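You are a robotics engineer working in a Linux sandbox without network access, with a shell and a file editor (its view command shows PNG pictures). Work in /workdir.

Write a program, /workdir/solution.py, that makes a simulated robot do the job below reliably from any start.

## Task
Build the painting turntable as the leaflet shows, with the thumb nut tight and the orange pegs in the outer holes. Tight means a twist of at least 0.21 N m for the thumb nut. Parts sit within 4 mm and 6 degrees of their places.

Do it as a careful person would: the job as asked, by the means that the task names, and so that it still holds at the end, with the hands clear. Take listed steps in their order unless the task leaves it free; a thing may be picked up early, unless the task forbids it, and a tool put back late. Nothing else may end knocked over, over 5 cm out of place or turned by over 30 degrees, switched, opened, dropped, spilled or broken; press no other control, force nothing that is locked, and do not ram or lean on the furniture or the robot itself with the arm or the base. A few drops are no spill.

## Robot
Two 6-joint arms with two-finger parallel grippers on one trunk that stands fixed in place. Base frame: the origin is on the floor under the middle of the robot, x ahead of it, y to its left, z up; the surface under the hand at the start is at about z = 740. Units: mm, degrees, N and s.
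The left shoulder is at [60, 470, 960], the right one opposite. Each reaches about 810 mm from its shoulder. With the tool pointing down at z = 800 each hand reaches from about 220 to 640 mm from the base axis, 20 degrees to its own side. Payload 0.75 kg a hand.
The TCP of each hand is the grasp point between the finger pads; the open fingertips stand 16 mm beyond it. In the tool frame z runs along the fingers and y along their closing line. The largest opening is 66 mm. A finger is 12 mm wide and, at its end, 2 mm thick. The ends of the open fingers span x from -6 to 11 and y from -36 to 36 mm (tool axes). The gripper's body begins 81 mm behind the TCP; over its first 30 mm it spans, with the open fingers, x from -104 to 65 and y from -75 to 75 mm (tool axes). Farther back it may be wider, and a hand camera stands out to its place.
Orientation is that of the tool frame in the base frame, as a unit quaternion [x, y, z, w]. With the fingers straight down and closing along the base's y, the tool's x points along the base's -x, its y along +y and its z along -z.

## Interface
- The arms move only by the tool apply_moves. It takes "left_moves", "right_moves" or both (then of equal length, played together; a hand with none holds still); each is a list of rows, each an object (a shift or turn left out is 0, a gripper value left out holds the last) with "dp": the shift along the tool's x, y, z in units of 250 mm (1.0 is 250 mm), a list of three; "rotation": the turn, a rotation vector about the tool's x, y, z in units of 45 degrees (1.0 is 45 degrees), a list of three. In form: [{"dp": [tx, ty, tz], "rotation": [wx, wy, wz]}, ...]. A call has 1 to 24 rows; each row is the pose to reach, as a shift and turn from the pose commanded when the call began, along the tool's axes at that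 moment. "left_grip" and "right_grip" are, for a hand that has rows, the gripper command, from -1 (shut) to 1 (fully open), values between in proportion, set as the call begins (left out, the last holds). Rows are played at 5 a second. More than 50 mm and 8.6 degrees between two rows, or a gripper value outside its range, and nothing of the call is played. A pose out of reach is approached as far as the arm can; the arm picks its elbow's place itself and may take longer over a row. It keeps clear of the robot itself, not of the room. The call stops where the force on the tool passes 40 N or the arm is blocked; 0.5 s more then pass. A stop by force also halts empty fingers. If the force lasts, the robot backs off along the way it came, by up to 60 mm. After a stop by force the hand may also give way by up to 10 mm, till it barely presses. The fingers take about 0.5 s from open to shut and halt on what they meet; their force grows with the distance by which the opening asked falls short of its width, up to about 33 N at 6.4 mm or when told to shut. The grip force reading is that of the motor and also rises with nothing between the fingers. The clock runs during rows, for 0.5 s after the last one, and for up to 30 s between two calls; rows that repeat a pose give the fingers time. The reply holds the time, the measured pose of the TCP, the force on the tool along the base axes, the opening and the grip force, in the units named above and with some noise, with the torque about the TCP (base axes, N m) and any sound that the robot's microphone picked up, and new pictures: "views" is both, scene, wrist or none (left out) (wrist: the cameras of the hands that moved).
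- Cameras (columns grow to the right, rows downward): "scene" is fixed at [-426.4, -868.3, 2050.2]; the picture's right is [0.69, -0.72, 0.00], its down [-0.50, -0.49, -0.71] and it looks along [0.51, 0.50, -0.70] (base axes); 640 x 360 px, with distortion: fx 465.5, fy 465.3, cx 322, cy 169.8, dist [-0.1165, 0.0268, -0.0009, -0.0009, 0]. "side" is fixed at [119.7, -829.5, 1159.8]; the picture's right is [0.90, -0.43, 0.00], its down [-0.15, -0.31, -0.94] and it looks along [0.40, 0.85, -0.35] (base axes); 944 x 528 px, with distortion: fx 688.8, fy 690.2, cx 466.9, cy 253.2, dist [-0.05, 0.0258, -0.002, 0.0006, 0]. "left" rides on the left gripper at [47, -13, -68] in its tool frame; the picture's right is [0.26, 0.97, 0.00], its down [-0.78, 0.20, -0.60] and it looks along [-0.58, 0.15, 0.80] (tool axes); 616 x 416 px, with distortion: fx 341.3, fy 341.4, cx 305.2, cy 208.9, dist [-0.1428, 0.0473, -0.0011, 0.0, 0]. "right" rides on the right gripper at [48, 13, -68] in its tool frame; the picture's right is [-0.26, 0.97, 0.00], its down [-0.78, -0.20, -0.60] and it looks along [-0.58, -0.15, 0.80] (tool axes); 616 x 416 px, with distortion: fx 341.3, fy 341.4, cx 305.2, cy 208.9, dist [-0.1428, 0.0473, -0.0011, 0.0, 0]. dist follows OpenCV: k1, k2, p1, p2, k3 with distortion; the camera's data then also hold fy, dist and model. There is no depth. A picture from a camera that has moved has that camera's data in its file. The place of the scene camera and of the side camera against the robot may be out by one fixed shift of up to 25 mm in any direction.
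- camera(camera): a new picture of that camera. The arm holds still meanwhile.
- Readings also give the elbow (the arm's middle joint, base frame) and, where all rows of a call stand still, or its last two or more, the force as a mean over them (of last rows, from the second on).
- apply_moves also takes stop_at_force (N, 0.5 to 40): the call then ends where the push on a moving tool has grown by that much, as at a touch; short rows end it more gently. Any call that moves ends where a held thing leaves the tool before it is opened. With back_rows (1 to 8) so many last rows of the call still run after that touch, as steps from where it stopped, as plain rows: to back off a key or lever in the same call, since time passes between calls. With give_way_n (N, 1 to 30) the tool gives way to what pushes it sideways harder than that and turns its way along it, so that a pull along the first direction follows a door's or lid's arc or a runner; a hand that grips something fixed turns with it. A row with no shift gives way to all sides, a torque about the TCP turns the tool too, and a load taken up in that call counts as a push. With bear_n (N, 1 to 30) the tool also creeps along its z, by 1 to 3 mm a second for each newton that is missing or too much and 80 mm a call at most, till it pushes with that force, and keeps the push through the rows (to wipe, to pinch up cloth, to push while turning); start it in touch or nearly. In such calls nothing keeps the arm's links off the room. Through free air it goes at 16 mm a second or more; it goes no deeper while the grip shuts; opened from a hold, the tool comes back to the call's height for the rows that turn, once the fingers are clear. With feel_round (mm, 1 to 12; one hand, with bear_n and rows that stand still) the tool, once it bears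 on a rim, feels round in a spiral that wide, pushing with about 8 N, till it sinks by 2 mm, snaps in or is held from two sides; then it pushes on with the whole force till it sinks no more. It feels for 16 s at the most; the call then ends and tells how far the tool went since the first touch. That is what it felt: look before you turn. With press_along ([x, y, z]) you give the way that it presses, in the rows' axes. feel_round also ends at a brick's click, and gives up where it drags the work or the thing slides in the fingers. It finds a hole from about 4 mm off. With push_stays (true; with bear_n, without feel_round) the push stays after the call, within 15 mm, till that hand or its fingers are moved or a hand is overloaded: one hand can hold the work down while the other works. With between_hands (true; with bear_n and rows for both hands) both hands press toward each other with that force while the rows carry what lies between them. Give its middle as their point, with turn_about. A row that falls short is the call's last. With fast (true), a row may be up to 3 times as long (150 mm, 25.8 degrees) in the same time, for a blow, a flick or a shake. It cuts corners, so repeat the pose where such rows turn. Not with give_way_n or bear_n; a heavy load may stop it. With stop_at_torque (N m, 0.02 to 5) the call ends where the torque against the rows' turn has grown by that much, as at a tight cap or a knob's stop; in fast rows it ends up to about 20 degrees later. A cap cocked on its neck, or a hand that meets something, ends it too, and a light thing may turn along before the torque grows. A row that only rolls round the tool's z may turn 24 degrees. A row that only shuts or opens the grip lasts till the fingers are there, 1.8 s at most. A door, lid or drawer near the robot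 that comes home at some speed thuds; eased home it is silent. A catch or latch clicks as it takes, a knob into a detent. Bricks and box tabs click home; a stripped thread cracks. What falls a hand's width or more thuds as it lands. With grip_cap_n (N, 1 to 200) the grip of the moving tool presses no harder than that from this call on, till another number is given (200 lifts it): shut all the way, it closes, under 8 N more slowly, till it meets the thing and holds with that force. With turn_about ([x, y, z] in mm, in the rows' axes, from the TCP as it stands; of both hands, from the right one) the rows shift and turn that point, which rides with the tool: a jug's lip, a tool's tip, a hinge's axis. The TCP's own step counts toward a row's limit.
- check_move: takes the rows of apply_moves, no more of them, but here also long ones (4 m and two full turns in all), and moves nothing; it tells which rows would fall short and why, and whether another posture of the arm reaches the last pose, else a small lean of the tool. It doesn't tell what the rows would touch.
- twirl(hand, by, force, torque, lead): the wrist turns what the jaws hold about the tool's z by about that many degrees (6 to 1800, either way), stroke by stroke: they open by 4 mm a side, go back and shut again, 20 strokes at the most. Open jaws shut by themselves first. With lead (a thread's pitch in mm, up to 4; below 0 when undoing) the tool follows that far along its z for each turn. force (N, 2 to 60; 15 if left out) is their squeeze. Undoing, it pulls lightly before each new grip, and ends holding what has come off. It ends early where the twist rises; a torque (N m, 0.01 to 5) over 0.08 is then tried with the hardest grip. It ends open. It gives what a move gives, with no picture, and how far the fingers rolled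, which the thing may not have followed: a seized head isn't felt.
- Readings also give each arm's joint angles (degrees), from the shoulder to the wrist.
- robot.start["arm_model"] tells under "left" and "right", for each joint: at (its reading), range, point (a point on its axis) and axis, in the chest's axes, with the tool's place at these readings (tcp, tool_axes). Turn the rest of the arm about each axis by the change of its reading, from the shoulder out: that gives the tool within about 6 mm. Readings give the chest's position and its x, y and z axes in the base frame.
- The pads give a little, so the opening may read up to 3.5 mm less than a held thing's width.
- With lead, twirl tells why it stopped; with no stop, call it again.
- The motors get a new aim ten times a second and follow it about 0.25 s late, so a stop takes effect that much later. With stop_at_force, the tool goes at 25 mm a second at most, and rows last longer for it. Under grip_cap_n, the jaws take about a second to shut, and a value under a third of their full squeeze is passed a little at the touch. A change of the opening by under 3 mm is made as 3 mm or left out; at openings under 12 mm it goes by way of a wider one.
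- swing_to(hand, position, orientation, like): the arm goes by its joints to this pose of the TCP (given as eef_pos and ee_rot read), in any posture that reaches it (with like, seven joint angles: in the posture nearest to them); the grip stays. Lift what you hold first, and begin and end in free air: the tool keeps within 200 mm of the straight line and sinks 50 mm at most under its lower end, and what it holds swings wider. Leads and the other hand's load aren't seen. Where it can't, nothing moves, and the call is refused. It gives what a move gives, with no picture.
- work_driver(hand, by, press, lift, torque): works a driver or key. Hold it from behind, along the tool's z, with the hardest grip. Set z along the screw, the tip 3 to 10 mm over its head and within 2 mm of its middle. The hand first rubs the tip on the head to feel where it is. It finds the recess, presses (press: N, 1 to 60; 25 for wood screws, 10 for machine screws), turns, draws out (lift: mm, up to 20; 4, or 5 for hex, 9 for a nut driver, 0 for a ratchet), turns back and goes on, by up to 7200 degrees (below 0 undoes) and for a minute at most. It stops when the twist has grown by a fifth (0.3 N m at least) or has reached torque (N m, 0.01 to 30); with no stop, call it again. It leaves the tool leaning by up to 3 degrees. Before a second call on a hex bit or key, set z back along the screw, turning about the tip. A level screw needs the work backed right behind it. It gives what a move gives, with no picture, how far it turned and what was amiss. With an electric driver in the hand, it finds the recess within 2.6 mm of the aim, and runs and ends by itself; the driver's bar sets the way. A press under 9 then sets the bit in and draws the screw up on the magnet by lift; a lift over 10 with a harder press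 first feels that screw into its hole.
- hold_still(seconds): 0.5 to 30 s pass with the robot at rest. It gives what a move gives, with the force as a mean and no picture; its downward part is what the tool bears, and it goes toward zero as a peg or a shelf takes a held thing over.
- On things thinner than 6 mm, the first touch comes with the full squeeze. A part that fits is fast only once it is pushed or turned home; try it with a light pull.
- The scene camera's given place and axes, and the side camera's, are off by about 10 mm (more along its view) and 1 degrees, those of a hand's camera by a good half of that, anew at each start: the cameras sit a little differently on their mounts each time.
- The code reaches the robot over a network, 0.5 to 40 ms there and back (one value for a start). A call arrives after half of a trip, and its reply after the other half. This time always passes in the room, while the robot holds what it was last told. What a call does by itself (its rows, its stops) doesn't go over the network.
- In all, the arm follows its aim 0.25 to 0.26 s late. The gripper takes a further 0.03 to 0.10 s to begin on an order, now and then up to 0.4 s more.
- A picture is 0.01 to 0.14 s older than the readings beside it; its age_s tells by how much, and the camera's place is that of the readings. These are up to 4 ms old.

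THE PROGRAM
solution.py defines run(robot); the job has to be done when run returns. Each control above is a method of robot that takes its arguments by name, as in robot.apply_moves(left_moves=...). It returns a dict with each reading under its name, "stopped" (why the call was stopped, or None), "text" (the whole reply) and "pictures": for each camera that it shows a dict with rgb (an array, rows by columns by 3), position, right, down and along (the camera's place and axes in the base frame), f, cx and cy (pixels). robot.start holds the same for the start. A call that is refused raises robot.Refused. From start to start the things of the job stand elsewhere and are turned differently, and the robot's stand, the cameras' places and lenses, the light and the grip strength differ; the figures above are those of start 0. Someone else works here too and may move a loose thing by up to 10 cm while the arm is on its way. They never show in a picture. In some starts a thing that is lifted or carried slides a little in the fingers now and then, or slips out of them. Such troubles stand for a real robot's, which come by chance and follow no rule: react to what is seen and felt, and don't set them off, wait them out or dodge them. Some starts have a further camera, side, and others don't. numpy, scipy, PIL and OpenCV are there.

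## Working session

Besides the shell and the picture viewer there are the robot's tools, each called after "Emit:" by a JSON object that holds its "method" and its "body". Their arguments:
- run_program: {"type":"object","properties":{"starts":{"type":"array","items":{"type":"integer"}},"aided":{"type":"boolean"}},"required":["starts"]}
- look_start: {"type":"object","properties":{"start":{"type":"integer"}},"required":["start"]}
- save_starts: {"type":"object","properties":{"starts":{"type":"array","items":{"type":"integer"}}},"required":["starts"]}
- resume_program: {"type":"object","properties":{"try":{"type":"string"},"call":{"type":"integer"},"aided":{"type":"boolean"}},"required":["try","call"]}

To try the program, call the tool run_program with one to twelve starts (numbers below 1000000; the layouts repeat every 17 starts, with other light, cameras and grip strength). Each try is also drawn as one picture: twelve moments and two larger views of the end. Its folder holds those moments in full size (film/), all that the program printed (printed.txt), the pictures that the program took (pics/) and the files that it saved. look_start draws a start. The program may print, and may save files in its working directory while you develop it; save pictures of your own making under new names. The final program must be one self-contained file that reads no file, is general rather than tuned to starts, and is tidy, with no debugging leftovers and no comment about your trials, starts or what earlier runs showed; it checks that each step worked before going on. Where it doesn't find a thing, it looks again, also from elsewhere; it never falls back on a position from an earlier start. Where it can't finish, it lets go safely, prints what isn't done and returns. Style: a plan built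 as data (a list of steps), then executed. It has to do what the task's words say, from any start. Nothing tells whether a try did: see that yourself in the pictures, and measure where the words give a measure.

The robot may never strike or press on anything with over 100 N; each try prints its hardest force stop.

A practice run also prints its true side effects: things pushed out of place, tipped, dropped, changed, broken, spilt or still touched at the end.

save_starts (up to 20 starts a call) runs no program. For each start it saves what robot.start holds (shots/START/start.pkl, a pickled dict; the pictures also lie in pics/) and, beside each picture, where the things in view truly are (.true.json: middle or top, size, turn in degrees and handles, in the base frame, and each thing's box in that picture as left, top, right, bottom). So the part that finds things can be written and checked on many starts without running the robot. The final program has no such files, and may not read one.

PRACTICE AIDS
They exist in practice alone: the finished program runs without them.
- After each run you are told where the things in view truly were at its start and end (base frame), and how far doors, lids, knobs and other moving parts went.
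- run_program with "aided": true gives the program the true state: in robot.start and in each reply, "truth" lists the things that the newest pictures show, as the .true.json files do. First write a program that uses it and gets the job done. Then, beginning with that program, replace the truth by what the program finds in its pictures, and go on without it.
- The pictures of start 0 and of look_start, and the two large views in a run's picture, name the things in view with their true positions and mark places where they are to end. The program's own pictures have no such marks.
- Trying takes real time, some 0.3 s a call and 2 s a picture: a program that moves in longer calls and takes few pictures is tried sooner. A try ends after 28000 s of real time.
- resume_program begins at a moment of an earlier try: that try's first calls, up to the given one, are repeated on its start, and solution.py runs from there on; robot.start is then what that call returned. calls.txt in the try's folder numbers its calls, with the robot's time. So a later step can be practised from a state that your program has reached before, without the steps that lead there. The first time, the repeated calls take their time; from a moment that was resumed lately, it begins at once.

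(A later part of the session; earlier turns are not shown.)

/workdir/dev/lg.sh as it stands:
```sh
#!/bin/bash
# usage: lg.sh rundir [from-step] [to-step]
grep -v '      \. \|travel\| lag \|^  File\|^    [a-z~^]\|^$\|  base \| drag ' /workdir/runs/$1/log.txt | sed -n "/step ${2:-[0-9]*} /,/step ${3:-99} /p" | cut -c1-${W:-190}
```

```bash
cd /workdir; python3 dev/sum.py '060_*' | cut -c1-260; W=210 dev/lg.sh 060_start75 23 | grep -v "^sol\|~~\|  find" | head -50
```

```text
## 060_start59
   8 fit the upper cross arm @298 g e-1 e-9 L0.3
   10 start the thumb nut @352 g g N0.01
   11 tighten the thumb nut 12  639   stroke 25 0.03 [0.18 0.2  0.26 0.35] 30.60 [-1.5  0.2 -1.4]
## 060_start60
   10 start the thumb nut @341 g g N1.09
   11 tighten the thumb nut 12  628   stroke 25 0.02 [0.14 0.22 0.26 0.32] 30.60 [-0.   0.3  1.1]
## 060_start61
   5 fit the bearing @165 g e-3 e-9 L-0.0
   6 fit the hub @215 g g e-8 L-0.5
   10 start the thumb nut @361 g g N0.10
   11 tighten the thumb nut 12  656   stroke 20 0.01 [0.21 0.25 0.33] 30.40 [-1.7 -0.7 -1.7]
   17 fit peg 4 @799 g TROUBLE(peg 4 the peg was not where it had been ) TROUBLE(t peg 4 there is no way to take the peg ) TROUBLE(t peg 4 there is no way to take the peg ) TROUBLE(t peg 4 there is no way to take the peg )
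## 060_start64
   10 start the thumb nut @324 g g N0.11
   11 tighten the thumb nut 12  615   stroke 25 0.05 [0.17 0.24 0.29 0.4 ] 30.10 [ 0.4 -0.5 -2.3]
   16 fit peg 3 @710 g g e-8 L-2.6 P-1
   22 fit post 4 @966 g g e-8 L-0.3
## 060_start66
   8 fit the upper cross arm @276 g e-1 e-8 L-0.3
   10 start the thumb nut @329 g g N0.29
   11 tighten the thumb nut 12  640   stroke 20 0.03 [0.22 0.28 0.36] 30.00 [ 2.8 -0.4 -1.2]
   22 fit post 4 @980 g g e-9 L-0.1
## 060_start67
   7 fit the lower cross arm @243 RAKE RAKE RAKE g e-12 L0.1
   10 start the thumb nut @423 g g N0.40
   11 tighten the thumb nut 12  706   stroke 25 -0.02 [0.16 0.2  0.29 0.38] 30.50 [-0.5  0.1 -2.9]
## 060_start71
   7 fit the lower cross arm @242 TROUBLE(lower cross arm no cross arm is at hand ) TROUBLE(lower cross arm no cross arm is at hand ) TROUBLE(lower cross arm no cross arm is at hand ) TROUBLE(lower cross arm no cross arm is at hand )
## 060_start74
   8 fit the upper cross arm @278 g e-1 e-2 e-9 L-1.0
   10 start the thumb nut @340 g g N0.67
   11 tighten the thumb nut 13  649   stroke 15 0.03 [0.37 0.53] 30.70 [-0.2 -0.1  1.9]
## 060_start75
   2 clear the way of the base @68 g TROUBLE(e the bearing was not where it had been ) g
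   10 start the thumb nut @375 g g N0.14
   11 tighten the thumb nut 12  662   stroke 25 0.06 [0.17 0.21 0.25 0.32] 30.60 [-0.4 -0.   0.5]
   22 fit post 4 @1000 g g e-9 L-0.4
   23 fit panel 1 @1063 g g g g g TROUBLE(l 1 the panel was not where it had been ) g g g g g TROUBLE(l 1 the panel was not where it had been ) g g TROUBLE(l 1 the panel was not where it had been ) g g TROUBLE(l 1 the panel was not where it had been )
1063 === step 23 fit panel 1 wall 2323 cpu 309
1067   work [(327.8 17.7 767.8 y5.3 l0.0) m0.99 s0.72 t1.00] was (327.9 17.7 768.5 y5.2 l0.0)
1067   cross [(328.3 16.8 776.8 y95.9 l0.2) m0.80 s0.86 t1.00] spin -0.00
1069   host left base [(328.0 17.5 768.6 y5.3 l0.0) m1.00 s0.38 t1.00] change [ 0.17 -0.18  0.09  0.    0.03  0.01]
1069   post [(436.6 -72.7 752.4 y5.1 l0.2) m0.86 s1.00 t1.00] top [  99.8 -100.2   79.9]
1071   host left base [(327.6 17.4 768.5 y5.3 l0.0) m1.00 s0.24 t1.00] change [-0.11 -0.31  0.    0.   -0.    0.04]
1071   post [(237.4 -91.1 752.5 y5.0 l0.3) m0.81 s1.00 t1.00] top [ -99.5 -100.    80. ]
1071   grasp panel (470.8 299.8 748.0 y12.5 l0.0) tool (473.9 300.5 821.8 y-167.5 l180.0) cost 4.29 opening 25
1074   see panel [(473.1 300.3 747.8 y12.4 l0.0) m0.89 s0.66 t0.75] moved [ 2.3  0.5 -0.2]
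1077   see panel [(472.6 300.3 748.1 y12.4 l0.0) m0.93 s0.66 t0.74] moved [-0.5 -0.1  0.3]
1080   shut 1.80 33.60 error [-0.1   0.88  0.16 -0.17  0.05  0.03]
1084   load panel [(472.3 300.7 785.5 y12.5 l0.3) m1.00 s0.14 t0.69] change [ 0.    0.08  0.05 -0.03 -0.51 -0.05] or 1.00 [ 1.   0.1 -0.  -0.  -1.4  0.1] width 1.80
1093   see panel [(295.8 248.6 739.6 y-29.6 l0.0) m0.99 s0.66 t0.82] moved [ 0.8 -1.4 -0.4]
1093   grasp panel (295.8 248.6 739.6 y-29.6 l0.0) tool (298.6 247.0 813.4 y150.4 l180.0) cost 2.63 opening 25
1096   see panel [(296.6 248.2 739.2 y-29.6 l0.0) m0.99 s0.65 t0.83] moved [ 0.8 -0.4 -0.4]
1099   see panel [(296.8 248.1 739.0 y-29.7 l0.0) m0.98 s0.66 t0.85] moved [ 0.2 -0.  -0.2]
1102   shut 1.80 32.70 error [-0.18  0.45 -0.32 -0.16  0.22 -0.04]
1106   load panel [(296.1 250.0 778.1 y-29.8 l0.0) m0.95 s0.14 t0.79] change [-0.    0.23 -0.2   0.07 -0.29  0.03] or 0.90 [ 1.   0.1 -1.8 -0.  -1.8  0.1] width 1.80
1115   see panel [(294.5 249.7 739.8 y-29.7 l0.0) m0.98 s0.66 t0.82] moved [-0.5 -0.3 -0.2]
1115   grasp panel (294.5 249.7 739.8 y-29.7 l0.0) tool (297.3 248.1 813.6 y150.3 l180.0) cost 2.63 opening 25
1118   see panel [(293.7 249.8 739.6 y-29.7 l0.0) m0.98 s0.65 t0.87] moved [-0.8  0.1 -0.2]
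1121   see panel [(293.6 250.0 739.9 y-29.8 l0.0) m0.98 s0.66 t0.87] moved [-0.1  0.2  0.3]
1124   shut 1.80 33.10 error [ 0.45  1.06  0.6   0.14 -0.06 -0.04]
1128   load panel [(294.5 250.6 778.7 y-29.7 l0.5) m0.95 s0.14 t0.78] change [-0.    0.11  0.07 -0.   -0.35  0.06] or 1.00 [ 1.   0.1 -0.9  0.  -1.8  0.1] width 1.80
1138   see panel [(297.0 247.1 739.8 y-29.5 l0.0) m0.96 s0.66 t0.81] moved [ 2.  -2.9 -0.2]
1138   grasp panel (297.0 247.1 739.8 y-29.5 l0.0) tool (299.8 245.5 813.6 y150.5 l180.0) cost 2.63 opening 25
1141   see panel [(297.4 247.3 739.5 y-29.5 l0.0) m0.98 s0.65 t0.87] moved [ 0.3  0.2 -0.3]
1146   see panel [(297.4 247.3 739.6 y-29.5 l0.0) m0.98 s0.66 t0.88] moved [0.  0.1 0.1]
1149   shut 1.80 33.30 error [ 0.38  0.13  0.15 -0.37  0.27  0.01]
1153   load panel [(295.9 247.6 777.9 y-29.5 l0.5) m0.95 s0.14 t0.72] change [-0.    0.17 -0.08  0.02 -0.21  0.06] or 0.95 [ 1.   0.1 -0.8 -0.  -0.5  0. ] width 1.80
1162   see panel [(297.4 243.1 739.9 y-32.6 l0.0) m0.17 s0.66 t0.72] moved [ 2.4 -6.9 -0.1]
1162   grasp panel (295.0 250.0 740.0 y-30.0 l0.0) tool (297.8 248.4 813.8 y150.0 l180.0) cost 2.63 opening 25
1165   see panel [(305.4 238.5 739.9 y-32.8 l0.0) m0.19 s0.70 t0.77] moved [ 10.4 -11.5  -0.1]
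1165 TROUBLE fit panel 1 the panel was not where it had been Traceback (most recent call last):
1247   work [(327.7 17.9 768.1 y5.2 l0.0) m0.98 s0.71 t1.00] was (327.8 17.7 768.5 y5.3 l0.0)
1247   cross [(328.2 16.8 776.9 y95.9 l0.3) m0.81 s0.87 t1.00] spin 0.02
1249   host left base [(327.6 17.5 768.6 y5.3 l0.0) m1.00 s0.25 t1.00] change [ 0.02 -0.4   0.04  0.01 -0.01  0.05]
1249   post [(237.2 -90.9 752.5 y4.4 l0.3) m0.72 s1.00 t1.00] top [ -99.4 -100.    80. ]
1251   host left base [(328.0 17.6 768.6 y5.3 l0.0) m1.00 s0.38 t1.00] change [ 0.41 -0.11  0.04  0.01  0.02  0.06]
1251   post [(436.4 -72.6 752.3 y5.5 l0.3) m0.83 s1.00 t1.00] top [  99.7 -100.3   79.8]
1251   grasp panel (478.5 264.7 748.0 y12.4 l0.0) tool (481.6 265.4 821.8 y-167.6 l180.0) cost 4.30 opening 25
1254   see panel [(480.8 265.8 747.8 y12.4 l0.0) m0.90 s0.66 t0.74] moved [ 2.3  1.1 -0.2]
1257   see panel [(481.5 265.9 747.2 y12.5 l0.0) m0.92 s0.66 t0.71] moved [ 0.7  0.1 -0.5]
1260   shut 1.80 33.40 error [ 0.64  0.15  0.41  0.04  0.15 -0.31]
1264   load panel [(479.9 267.0 784.3 y12.3 l0.2) m0.93 s0.14 t0.57] change [-0.01  0.16 -0.22  0.07  0.04  0.06] or 0.98 [ 2.   0.1 -0.9  0.   0.9 -0.1] width 1.80
1273   see panel [(300.1 248.2 740.1 y-30.2 l0.0) m0.92 s0.66 t0.99] moved [ 5.1 -1.8  0.1]
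1273   grasp panel (300.1 248.2 740.1 y-30.2 l0.0) tool (302.9 246.6 813.9 y149.8 l180.0) cost 2.63 opening 25
1276   see panel [(299.7 248.2 740.0 y-30.1 l0.0) m0.94 s0.65 t1.00] moved [-0.4  0.  -0.1]
1279   see panel [(299.7 248.2 740.1 y-30.1 l0.0) m0.92 s0.66 t1.00] moved [ 0. -0.  0.]
1282   shut 1.80 33.20 error [ 0.75 -0.96  0.   -0.21  0.33  0.03]
```

```bash
cd /workdir && W=210 dev/lg.sh 060_start71 1 2 | grep "cross arm"; W=210 dev/lg.sh 060_start71 7 | head -20; echo; W=210 dev/lg.sh 060_start61 17 | grep -v "^sol\|~~"| head -30; grep -A8 "no way to take" runs/060_start61/log.txt | head -12
```

```text
  68   find cross arm [(547.9 -323.3 752.0 y-2.2 l180.0) m0.77 s1.00 t1.00]
  68   find cross arm [(604.7 -377.0 752.0 y177.5 l180.0) m0.90 s1.00 t0.99]
  68 thing cross arm (547.9 -323.3 752.0 y-2.2 l180.0)
  68 thing cross arm (604.7 -377.0 752.0 y177.5 l180.0)
 242 === step 7 fit the lower cross arm wall 572 cpu 103
 245   work [(329.1 -13.3 768.1 y5.2 l0.0) m0.84 s0.78 t1.00] was (329.2 -13.0 768.1 y5.3 l0.0)
 245   cross [(328.6 -12.3 776.7 y104.4 l0.0) m0.67 s1.00 t1.00] spin 0.48
 245 TROUBLE fit the lower cross arm no cross arm is at hand Traceback (most recent call last):
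sol.Trouble: no cross arm is at hand
 254   work [(328.5 -12.9 768.0 y5.2 l0.0) m0.83 s0.78 t1.00] was (329.1 -13.3 768.1 y5.2 l0.0)
 254   cross [(328.5 -12.1 776.1 y104.2 l0.1) m0.67 s1.00 t1.00] spin -0.20
 254 TROUBLE fit the lower cross arm no cross arm is at hand Traceback (most recent call last):
sol.Trouble: no cross arm is at hand
 264   work [(328.9 -12.6 767.9 y5.2 l0.0) m0.83 s0.78 t1.00] was (328.5 -12.9 768.1 y5.2 l0.0)
 264   cross [(329.5 -12.4 775.3 y104.9 l0.0) m0.71 s1.00 t1.00] spin 0.64
 264 TROUBLE fit the lower cross arm no cross arm is at hand Traceback (most recent call last):
sol.Trouble: no cross arm is at hand
 273   work [(328.9 -12.6 768.2 y5.1 l0.0) m0.82 s0.79 t1.00] was (328.9 -12.6 768.1 y5.2 l0.0)
 273   cross [(329.0 -12.3 774.8 y104.6 l0.0) m0.82 s1.00 t1.00] spin -0.28
 273 TROUBLE fit the lower cross arm no cross arm is at hand Traceback (most recent call last):
sol.Trouble: no cross arm is at hand

 799 === step 17 fit peg 4 wall 1782 cpu 235
 804   work [(327.4 48.9 768.0 y-4.7 l0.0) m0.86 s0.73 t1.00] was (326.7 49.2 767.9 y-4.7 l0.0)
 804   cross [(327.4 48.6 777.0 y101.6 l0.3) m0.85 s0.92 t1.00] spin 0.18
 804   grasp peg (676.5 -251.7 740.0 y0.0 l0.0) tool (674.2 -252.3 778.3 y-165.0 l156.0) cost 7.48 opening 35
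 807   see peg [(664.6 -240.9 740.0 y0.0 l0.0) m0.05 s1.00 t0.00] moved [-11.9  10.8   0. ]
 807 TROUBLE fit peg 4 the peg was not where it had been Traceback (most recent call last):
 827   find peg [(659.0 -164.6 751.3 y101.2 l98.5) m0.88 s1.00 t0.68]
 830   work [(326.9 49.2 767.8 y-4.6 l0.0) m0.88 s0.73 t1.00] was (327.4 48.9 767.9 y-4.7 l0.0)
 830   cross [(327.1 48.9 776.8 y101.7 l0.3) m0.83 s0.93 t1.00] spin -0.00
 830 TROUBLE fit peg 4 there is no way to take the peg Traceback (most recent call last):
 839   work [(327.1 48.6 768.0 y-4.6 l0.0) m0.89 s0.73 t1.00] was (326.9 49.2 767.9 y-4.6 l0.0)
 839   cross [(327.2 48.3 777.0 y101.7 l0.5) m0.86 s0.92 t1.00] spin 0.01
 839 TROUBLE fit peg 4 there is no way to take the peg Traceback (most recent call last):
 849   work [(327.2 48.8 767.9 y-4.7 l0.0) m0.86 s0.73 t1.00] was (327.1 48.6 767.9 y-4.6 l0.0)
 849   cross [(327.3 48.5 776.9 y101.6 l0.3) m0.87 s0.93 t1.00] spin 0.02
 849 TROUBLE fit peg 4 there is no way to take the peg Traceback (most recent call last):
 830 TROUBLE fit peg 4 there is no way to take the peg Traceback (most recent call last):
  File "/workdir/dev/sol.py", line 2049, in fit
    self.fetch(arm, seat)
    ~~~~~~~~~~^^^^^^^^^^^
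  File "/workdir/dev/sol.py", line 1885, in fetch
    self.move_aside(arm, thing, spots)
    ~~~~~~~~~~~~~~~^^^^^^^^^^^^^^^^^^^
  File "/workdir/dev/sol.py", line 1750, in move_aside
    return self.rake(arm, thing)
--
    raise Trouble('there is no way to take the %s' % thing.shape.name)
sol.Trouble: there is no way to take the peg
```

```bash
cd /workdir && wc -l src/*.py && cat src/a_geometry.py src/b_arm.py
```

```text
   106 src/a_geometry.py
   202 src/b_arm.py
   297 src/c_shapes.py
   258 src/d_picture.py
   131 src/e_calibration.py
   243 src/f_finding.py
   327 src/g_handling.py
   262 src/h_building.py
   439 src/i_fitting.py
    48 src/j_plan.py
  2313 total
"""Builds the painting turntable with two arms and their hand cameras.

The hands first calibrate themselves on the white base. The base is then drawn
into the reach of both arms, each part is found, taken, measured in the hand and
set in its place in the leaflet's order, and every step is checked by sight or feel.
Lengths are in mm, angles in degrees and poses are 4 x 4 matrices.
"""
import itertools
from contextlib import suppress
from dataclasses import dataclass, replace
from functools import lru_cache

import cv2
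import numpy as np
from scipy.spatial import ConvexHull
from scipy.spatial.transform import Rotation

TABLE = 740.0
UP = np.array([0.0, 0.0, 1.0])
norm = np.linalg.norm
inv = np.linalg.inv


class Trouble(Exception):
    """A step has not worked."""


# ---------------------------------------------------------------- geometry

def shift(x=0.0, y=0.0, z=0.0):
    pose = np.eye(4)
    pose[:3, 3] = x, y, z
    return pose


def turn(axis, degrees):
    """A turn about the x, y or z axis."""
    i, j = {'x': (1, 2), 'y': (2, 0), 'z': (0, 1)}[axis]
    c, s = np.cos(np.radians(degrees)), np.sin(np.radians(degrees))
    pose = np.eye(4)
    pose[i, i], pose[i, j], pose[j, i], pose[j, j] = c, -s, s, c
    return pose


def motion(step):
    """The pose of a shift and a rotation vector, six numbers."""
    pose = shift(*step[:3])
    pose[:3, :3] = cv2.Rodrigues(np.radians(np.asarray(step[3:6], float)))[0]
    return pose


def step_of(pose):
    """The inverse of motion."""
    return np.r_[pose[:3, 3], Rotation.from_matrix(pose[:3, :3]).as_rotvec(degrees=True)]


def put(pose, points):
    return np.asarray(points, float) @ pose[:3, :3].T + pose[:3, 3]


def at(pose):
    return pose[:3, 3]


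def unit(vectors):
    vectors = np.asarray(vectors, float)
    return vectors / np.maximum(norm(vectors, axis=-1, keepdims=True), 1e-9)


def bearing_of(vector):
    return np.degrees(np.arctan2(vector[1], vector[0]))


def yaw_of(pose):
    return bearing_of(pose[:3, 0])


def lean_of(pose):
    return np.degrees(np.arccos(np.clip(pose[2, 2], -1, 1)))


def wrap(degrees, period=360.0):
    return (degrees + period / 2) % period - period / 2


def lifted(pose, height):
    return shift(z=height) @ pose


def level(pose, height):
    """The same place and turn, upright at this height."""
    return shift(*pose[:2, 3], height) @ turn('z', yaw_of(pose))


def between(start, end, share):
    """The pose that lies this share of the straight way from start to end."""
    return start @ motion(step_of(inv(start) @ end) * share)


def spread(half, step):
    """Values from -half to half, through 0, about a step apart."""
    count = int(np.ceil(half / step - 1e-9))
    return np.linspace(-half, half, 2 * count + 1)


DOWN = turn('y', 180)


# ---------------------------------------------------------------- the arms

UPPER_ARM = np.array([59.55, 0.0, 300.0])
FOREARM, HAND = 300.0, 199.75
JOINT_LOW = np.array([-170.0, -95.0, 29.0, -162.0, 16.0, -169.0])
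JOINT_HIGH = np.array([170.0, 68.6, 168.0, 162.0, 120.0, 169.0])
SLACK = np.array([1.0, 0.2, 1.0, 1.0, 1.0, 1.0])
STIFFNESS = np.array([0.75, 4.6, 4.0, 0.25, 1.5, 0.15])    # N m per degree
FRICTION = np.array([0.12, 0.7, 0.25, 0.05, 0.1, 0.1])    # degrees that a joint trails
SAG = np.array([0.0, 0.2, 0.0, 0.0, 0.0, 0.0])
RUN_UP = np.array([0.5, 1.6, 1.0, 0.8, 0.8, 0.8])
TIP = np.array([3.2, 0.0, 16.0])
WIDEST = 66.0


class Arm:
    """One arm: its kinematics, its calibration and its moves.

    Joint angles are kept as the motors read them; poses are true ones, that is
    with the calibrated offsets of the joints and of the arm's footing applied.
    """

    def __init__(self, robot, side):
        self.robot, self.side = robot, side
        start = robot.start
        self.shoulder = np.add(start['chest position'], start['arm_model'][side]['point'][1])
        self.sign = 1 if side == 'left' else -1
        self.offsets, self.footing = np.zeros(6), np.eye(4)
        self.bias = -SAG
        self.white = np.full(3, 190.0)
        self.read(start)
        self.command, self.goal, self.heading = self.joints.copy(), self.joints.copy(), np.zeros(6)
        self.load = self.station = None
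        self.free_height = TABLE
        self.mount = inv(self.chain(self.joints)[-1]) @ camera_pose(start['pictures'][side])

    def chain(self, joints):
        """The frames of the shoulder, the elbow, the wrist and the tool."""
        shoulder = shift(*self.shoulder) @ turn('z', joints[0]) @ turn('y', joints[1])
        elbow = shoulder @ shift(*UPPER_ARM) @ turn('y', joints[2])
        wrist = elbow @ shift(z=FOREARM) @ turn('z', joints[3]) @ turn('y', joints[4])
        return shoulder, elbow, wrist, wrist @ shift(z=HAND) @ turn('z', joints[5])

    def solve(self, pose):
        """The joint angles of a tool pose, elbow up; None where it is too far."""
        wrist = at(pose) - pose[:3, 2] * HAND - self.shoulder
        upper, crook = norm(UPPER_ARM), np.arctan2(UPPER_ARM[0], UPPER_ARM[2])
        cosine = (wrist @ wrist - upper ** 2 - FOREARM ** 2) / (2 * upper * FOREARM)
        if cosine > 1:
            return None
        bend = np.arccos(cosine)
        rise = np.arctan2(norm(wrist[:2]), wrist[2])
        rise -= np.arctan2(FOREARM * np.sin(bend), upper + FOREARM * np.cos(bend))
        waist = bearing_of(wrist)
        rest = (turn('z', waist) @ turn('y', np.degrees(rise + bend))).T @ pose
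        return np.array([waist, np.degrees(rise - crook), np.degrees(bend + crook),
                         bearing_of(rest[:2, 2]), lean_of(rest),
                         bearing_of([-rest[2, 0], rest[2, 1]])])

    def pose_at(self, joints):
        return self.footing @ self.chain(joints + self.offsets)[-1]

    def joints_for(self, pose, slack=0.0):
        """The motor angles of a true pose; None outside the working range."""
        joints = self.solve(inv(self.footing) @ pose)
        if joints is None:
            return None
        joints = joints - self.offsets
        inside = np.all(joints >= JOINT_LOW - slack * SLACK) and np.all(joints <= JOINT_HIGH + slack * SLACK)
        return joints if inside else None

    @property
    def pose(self):
        return self.pose_at(self.joints)

    @property
    def hand(self):
        return hand_shape(round(self.width))

    def read(self, reply):
        pose = shift(*reply[self.side + '_eef_pos'])
        pose[:3, :3] = Rotation.from_quat(reply[self.side + '_ee_rot']).as_matrix()
        self.joints = self.solve(pose)
        self.width = reply[self.side + '_gripper_width']
        self.force = np.array(reply.get(self.side + '_mean force', reply[self.side + '_force']))
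        self.reply = reply

    def play(self, commands, **options):
        """Sends joint commands as rows of tool poses."""
        for first in range(0, len(commands), 24):
            part = commands[first:first + 24]
            back = inv(self.chain(self.command)[-1])
            steps = [step_of(back @ self.chain(joints)[-1]) for joints in part]
            rows = [{'dp': list(s[:3] / 250), 'rotation': list(s[3:] / 45)} for s in steps]
            self.read(self.robot.apply_moves(**{self.side + '_moves': rows}, **options))
            self.command = part[-1]
            if self.reply['stopped'] or any('out of reach' in key for key in self.reply):
                self.command = self.joints - self.yielding(self.force)
                raise Trouble('the %s arm was stopped' % self.side)

    def rows_to(self, start, end, pace):
        """Joint commands from start to end, no more than pace mm apart."""
        for count in itertools.count(1):
            rows = np.linspace(start, end, count + 1)
            poses = [self.chain(joints)[-1] for joints in rows]
            steps = np.array([step_of(inv(a) @ b) for a, b in zip(poses, poses[1:])])
            if (norm(steps[:, :3], axis=1).max() <= pace
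                    and norm(steps[:, 3:], axis=1).max() <= min(8.0, pace / 4)):
                return list(rows[1:])

    def aim(self, goal, noticed):
        """The command for a goal: it leads each joint by what that joint trails."""
        self.heading = np.where(np.abs(goal - self.goal) > noticed, np.sign(goal - self.goal), self.heading)
        self.goal = goal
        return goal + self.bias + self.heading * FRICTION

    def follow(self, waypoints, paces):
        rows = [self.command]
        for joints, pace in zip(waypoints, paces):
            rows += self.rows_to(rows[-1], self.aim(joints, 0.25), pace)
            rows.append(rows[-1])
        self.play(rows[1:])
        likely = self.joints - SAG + self.heading * FRICTION
        note('  lag', self.side, (at(self.pose_at(likely)) - at(self.pose_at(self.command))).round(1))  # dbg
        if norm(at(self.pose_at(likely)) - at(self.pose_at(self.command))) > 9:    # the robot has eased its aim
            self.command, self.bias = likely, -SAG

    def needed(self, pose):
        joints = self.joints_for(pose, slack=1.5)
        if joints is None:
            raise Trouble('a place is out of the reach of the %s arm' % self.side)
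        return joints

    def yielding(self, force):
        """How far the commands must lead the soft joints to push with this force."""
        levers = [(at(self.pose_at(self.joints + 0.1 * nudge)) - at(self.pose)) / np.radians(0.1)
                  for nudge in np.eye(6)]
        return np.array(levers) @ force / 1000 / STIFFNESS

    def steer(self, pose, learn=0.0, force=(0, 0, 0), pace=6.0):
        """A short straight move, with a push on top; a share of its miss is made up from then on."""
        command = self.aim(self.needed(pose), 0.05) + self.yielding(force)
        self.play(self.rows_to(self.command, command, pace), give_way_n=30)
        self.bias = self.bias + learn * (self.goal - self.joints)
        trace(self, pose, learn, force)  # dbg

    def peck(self, pose, clear=0.0, learn=0.0):
        """Comes straight down on a pose, after a run-up that is done clear mm above it.

        The joints stick and slip on small corrections, but trail alike after like moves.
        """
        heights = np.linspace(clear + 10, 0, int(np.ceil(clear / 5)) + 3)
        path = [self.needed(lifted(pose, height)) for height in heights]
        self.goal, self.heading = path[-1], np.where(path[-1] - path[-2] < -0.015, -1.0, 1.0)
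        back = 0.4 * (path[0] - path[1]) - self.heading * RUN_UP
        rows = [joints + self.bias + self.heading * FRICTION
                for joints in [path[0] + back] * 2 + [path[0] + back / 2] + path]
        self.play(self.rows_to(self.command, rows[0], 12.0) + rows[1:], give_way_n=30)
        self.bias = self.bias + learn * (self.goal - self.joints)
        trace(self, pose, learn, 0)  # dbg

    def dip(self, pose):
        """Steers to a pose as the beginning of a move straight down."""
        self.goal = self.needed(lifted(pose, 10))
        self.steer(pose)

    def sink(self, pose, heights):
        """Goes straight on through these heights above a pose, with no new aim."""
        path = np.array([self.needed(lifted(pose, height)) for height in heights])
        self.play(list(self.command + path[1:] - path[0]), give_way_n=30)
        self.goal = path[-1]
        trace(self, lifted(pose, heights[-1]), 0, 0)  # dbg

    def roll(self, angle):
        """Turns the wrist alone; returns the twist that it then meets, in N m."""
        self.play(self.rows_to(self.command, self.command + angle * np.eye(6)[5], 32.0), give_way_n=30)
        self.goal[5] = self.joints[5]
        return (self.reply[self.side + '_ft_torque'][2] + STIFFNESS[5] * (self.command - self.joints)[5]) / 2

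    def relax(self):
        """Stops pushing."""
        self.goal, self.heading = self.joints.copy(), np.zeros(6)
        self.steer(self.pose, pace=8.0)

    def miss(self, pose, point=TIP):
        return put(self.pose, point) - put(pose, point)

    def settle(self, pose, within=0.6, point=TIP):
        """Pecks until a point that rides with the tool comes down near enough its place."""
        for number, learn in enumerate([0.9, 0.6, 0.5] + [0.35] * 7):
            self.peck(pose, learn=learn)
            if number and norm(self.miss(pose, point) * (1, 1, 0.25), axis=-1).max() < within + max(0, number - 3) / 8:
                break

    def grip(self, width):
        self.play([self.command] * 3, **{self.side + '_grip': float(np.clip(2 * width / WIDEST - 1, -1, 1))})

    def look(self):
        self.play([self.command], views='wrist')
        return Picture(self)
```

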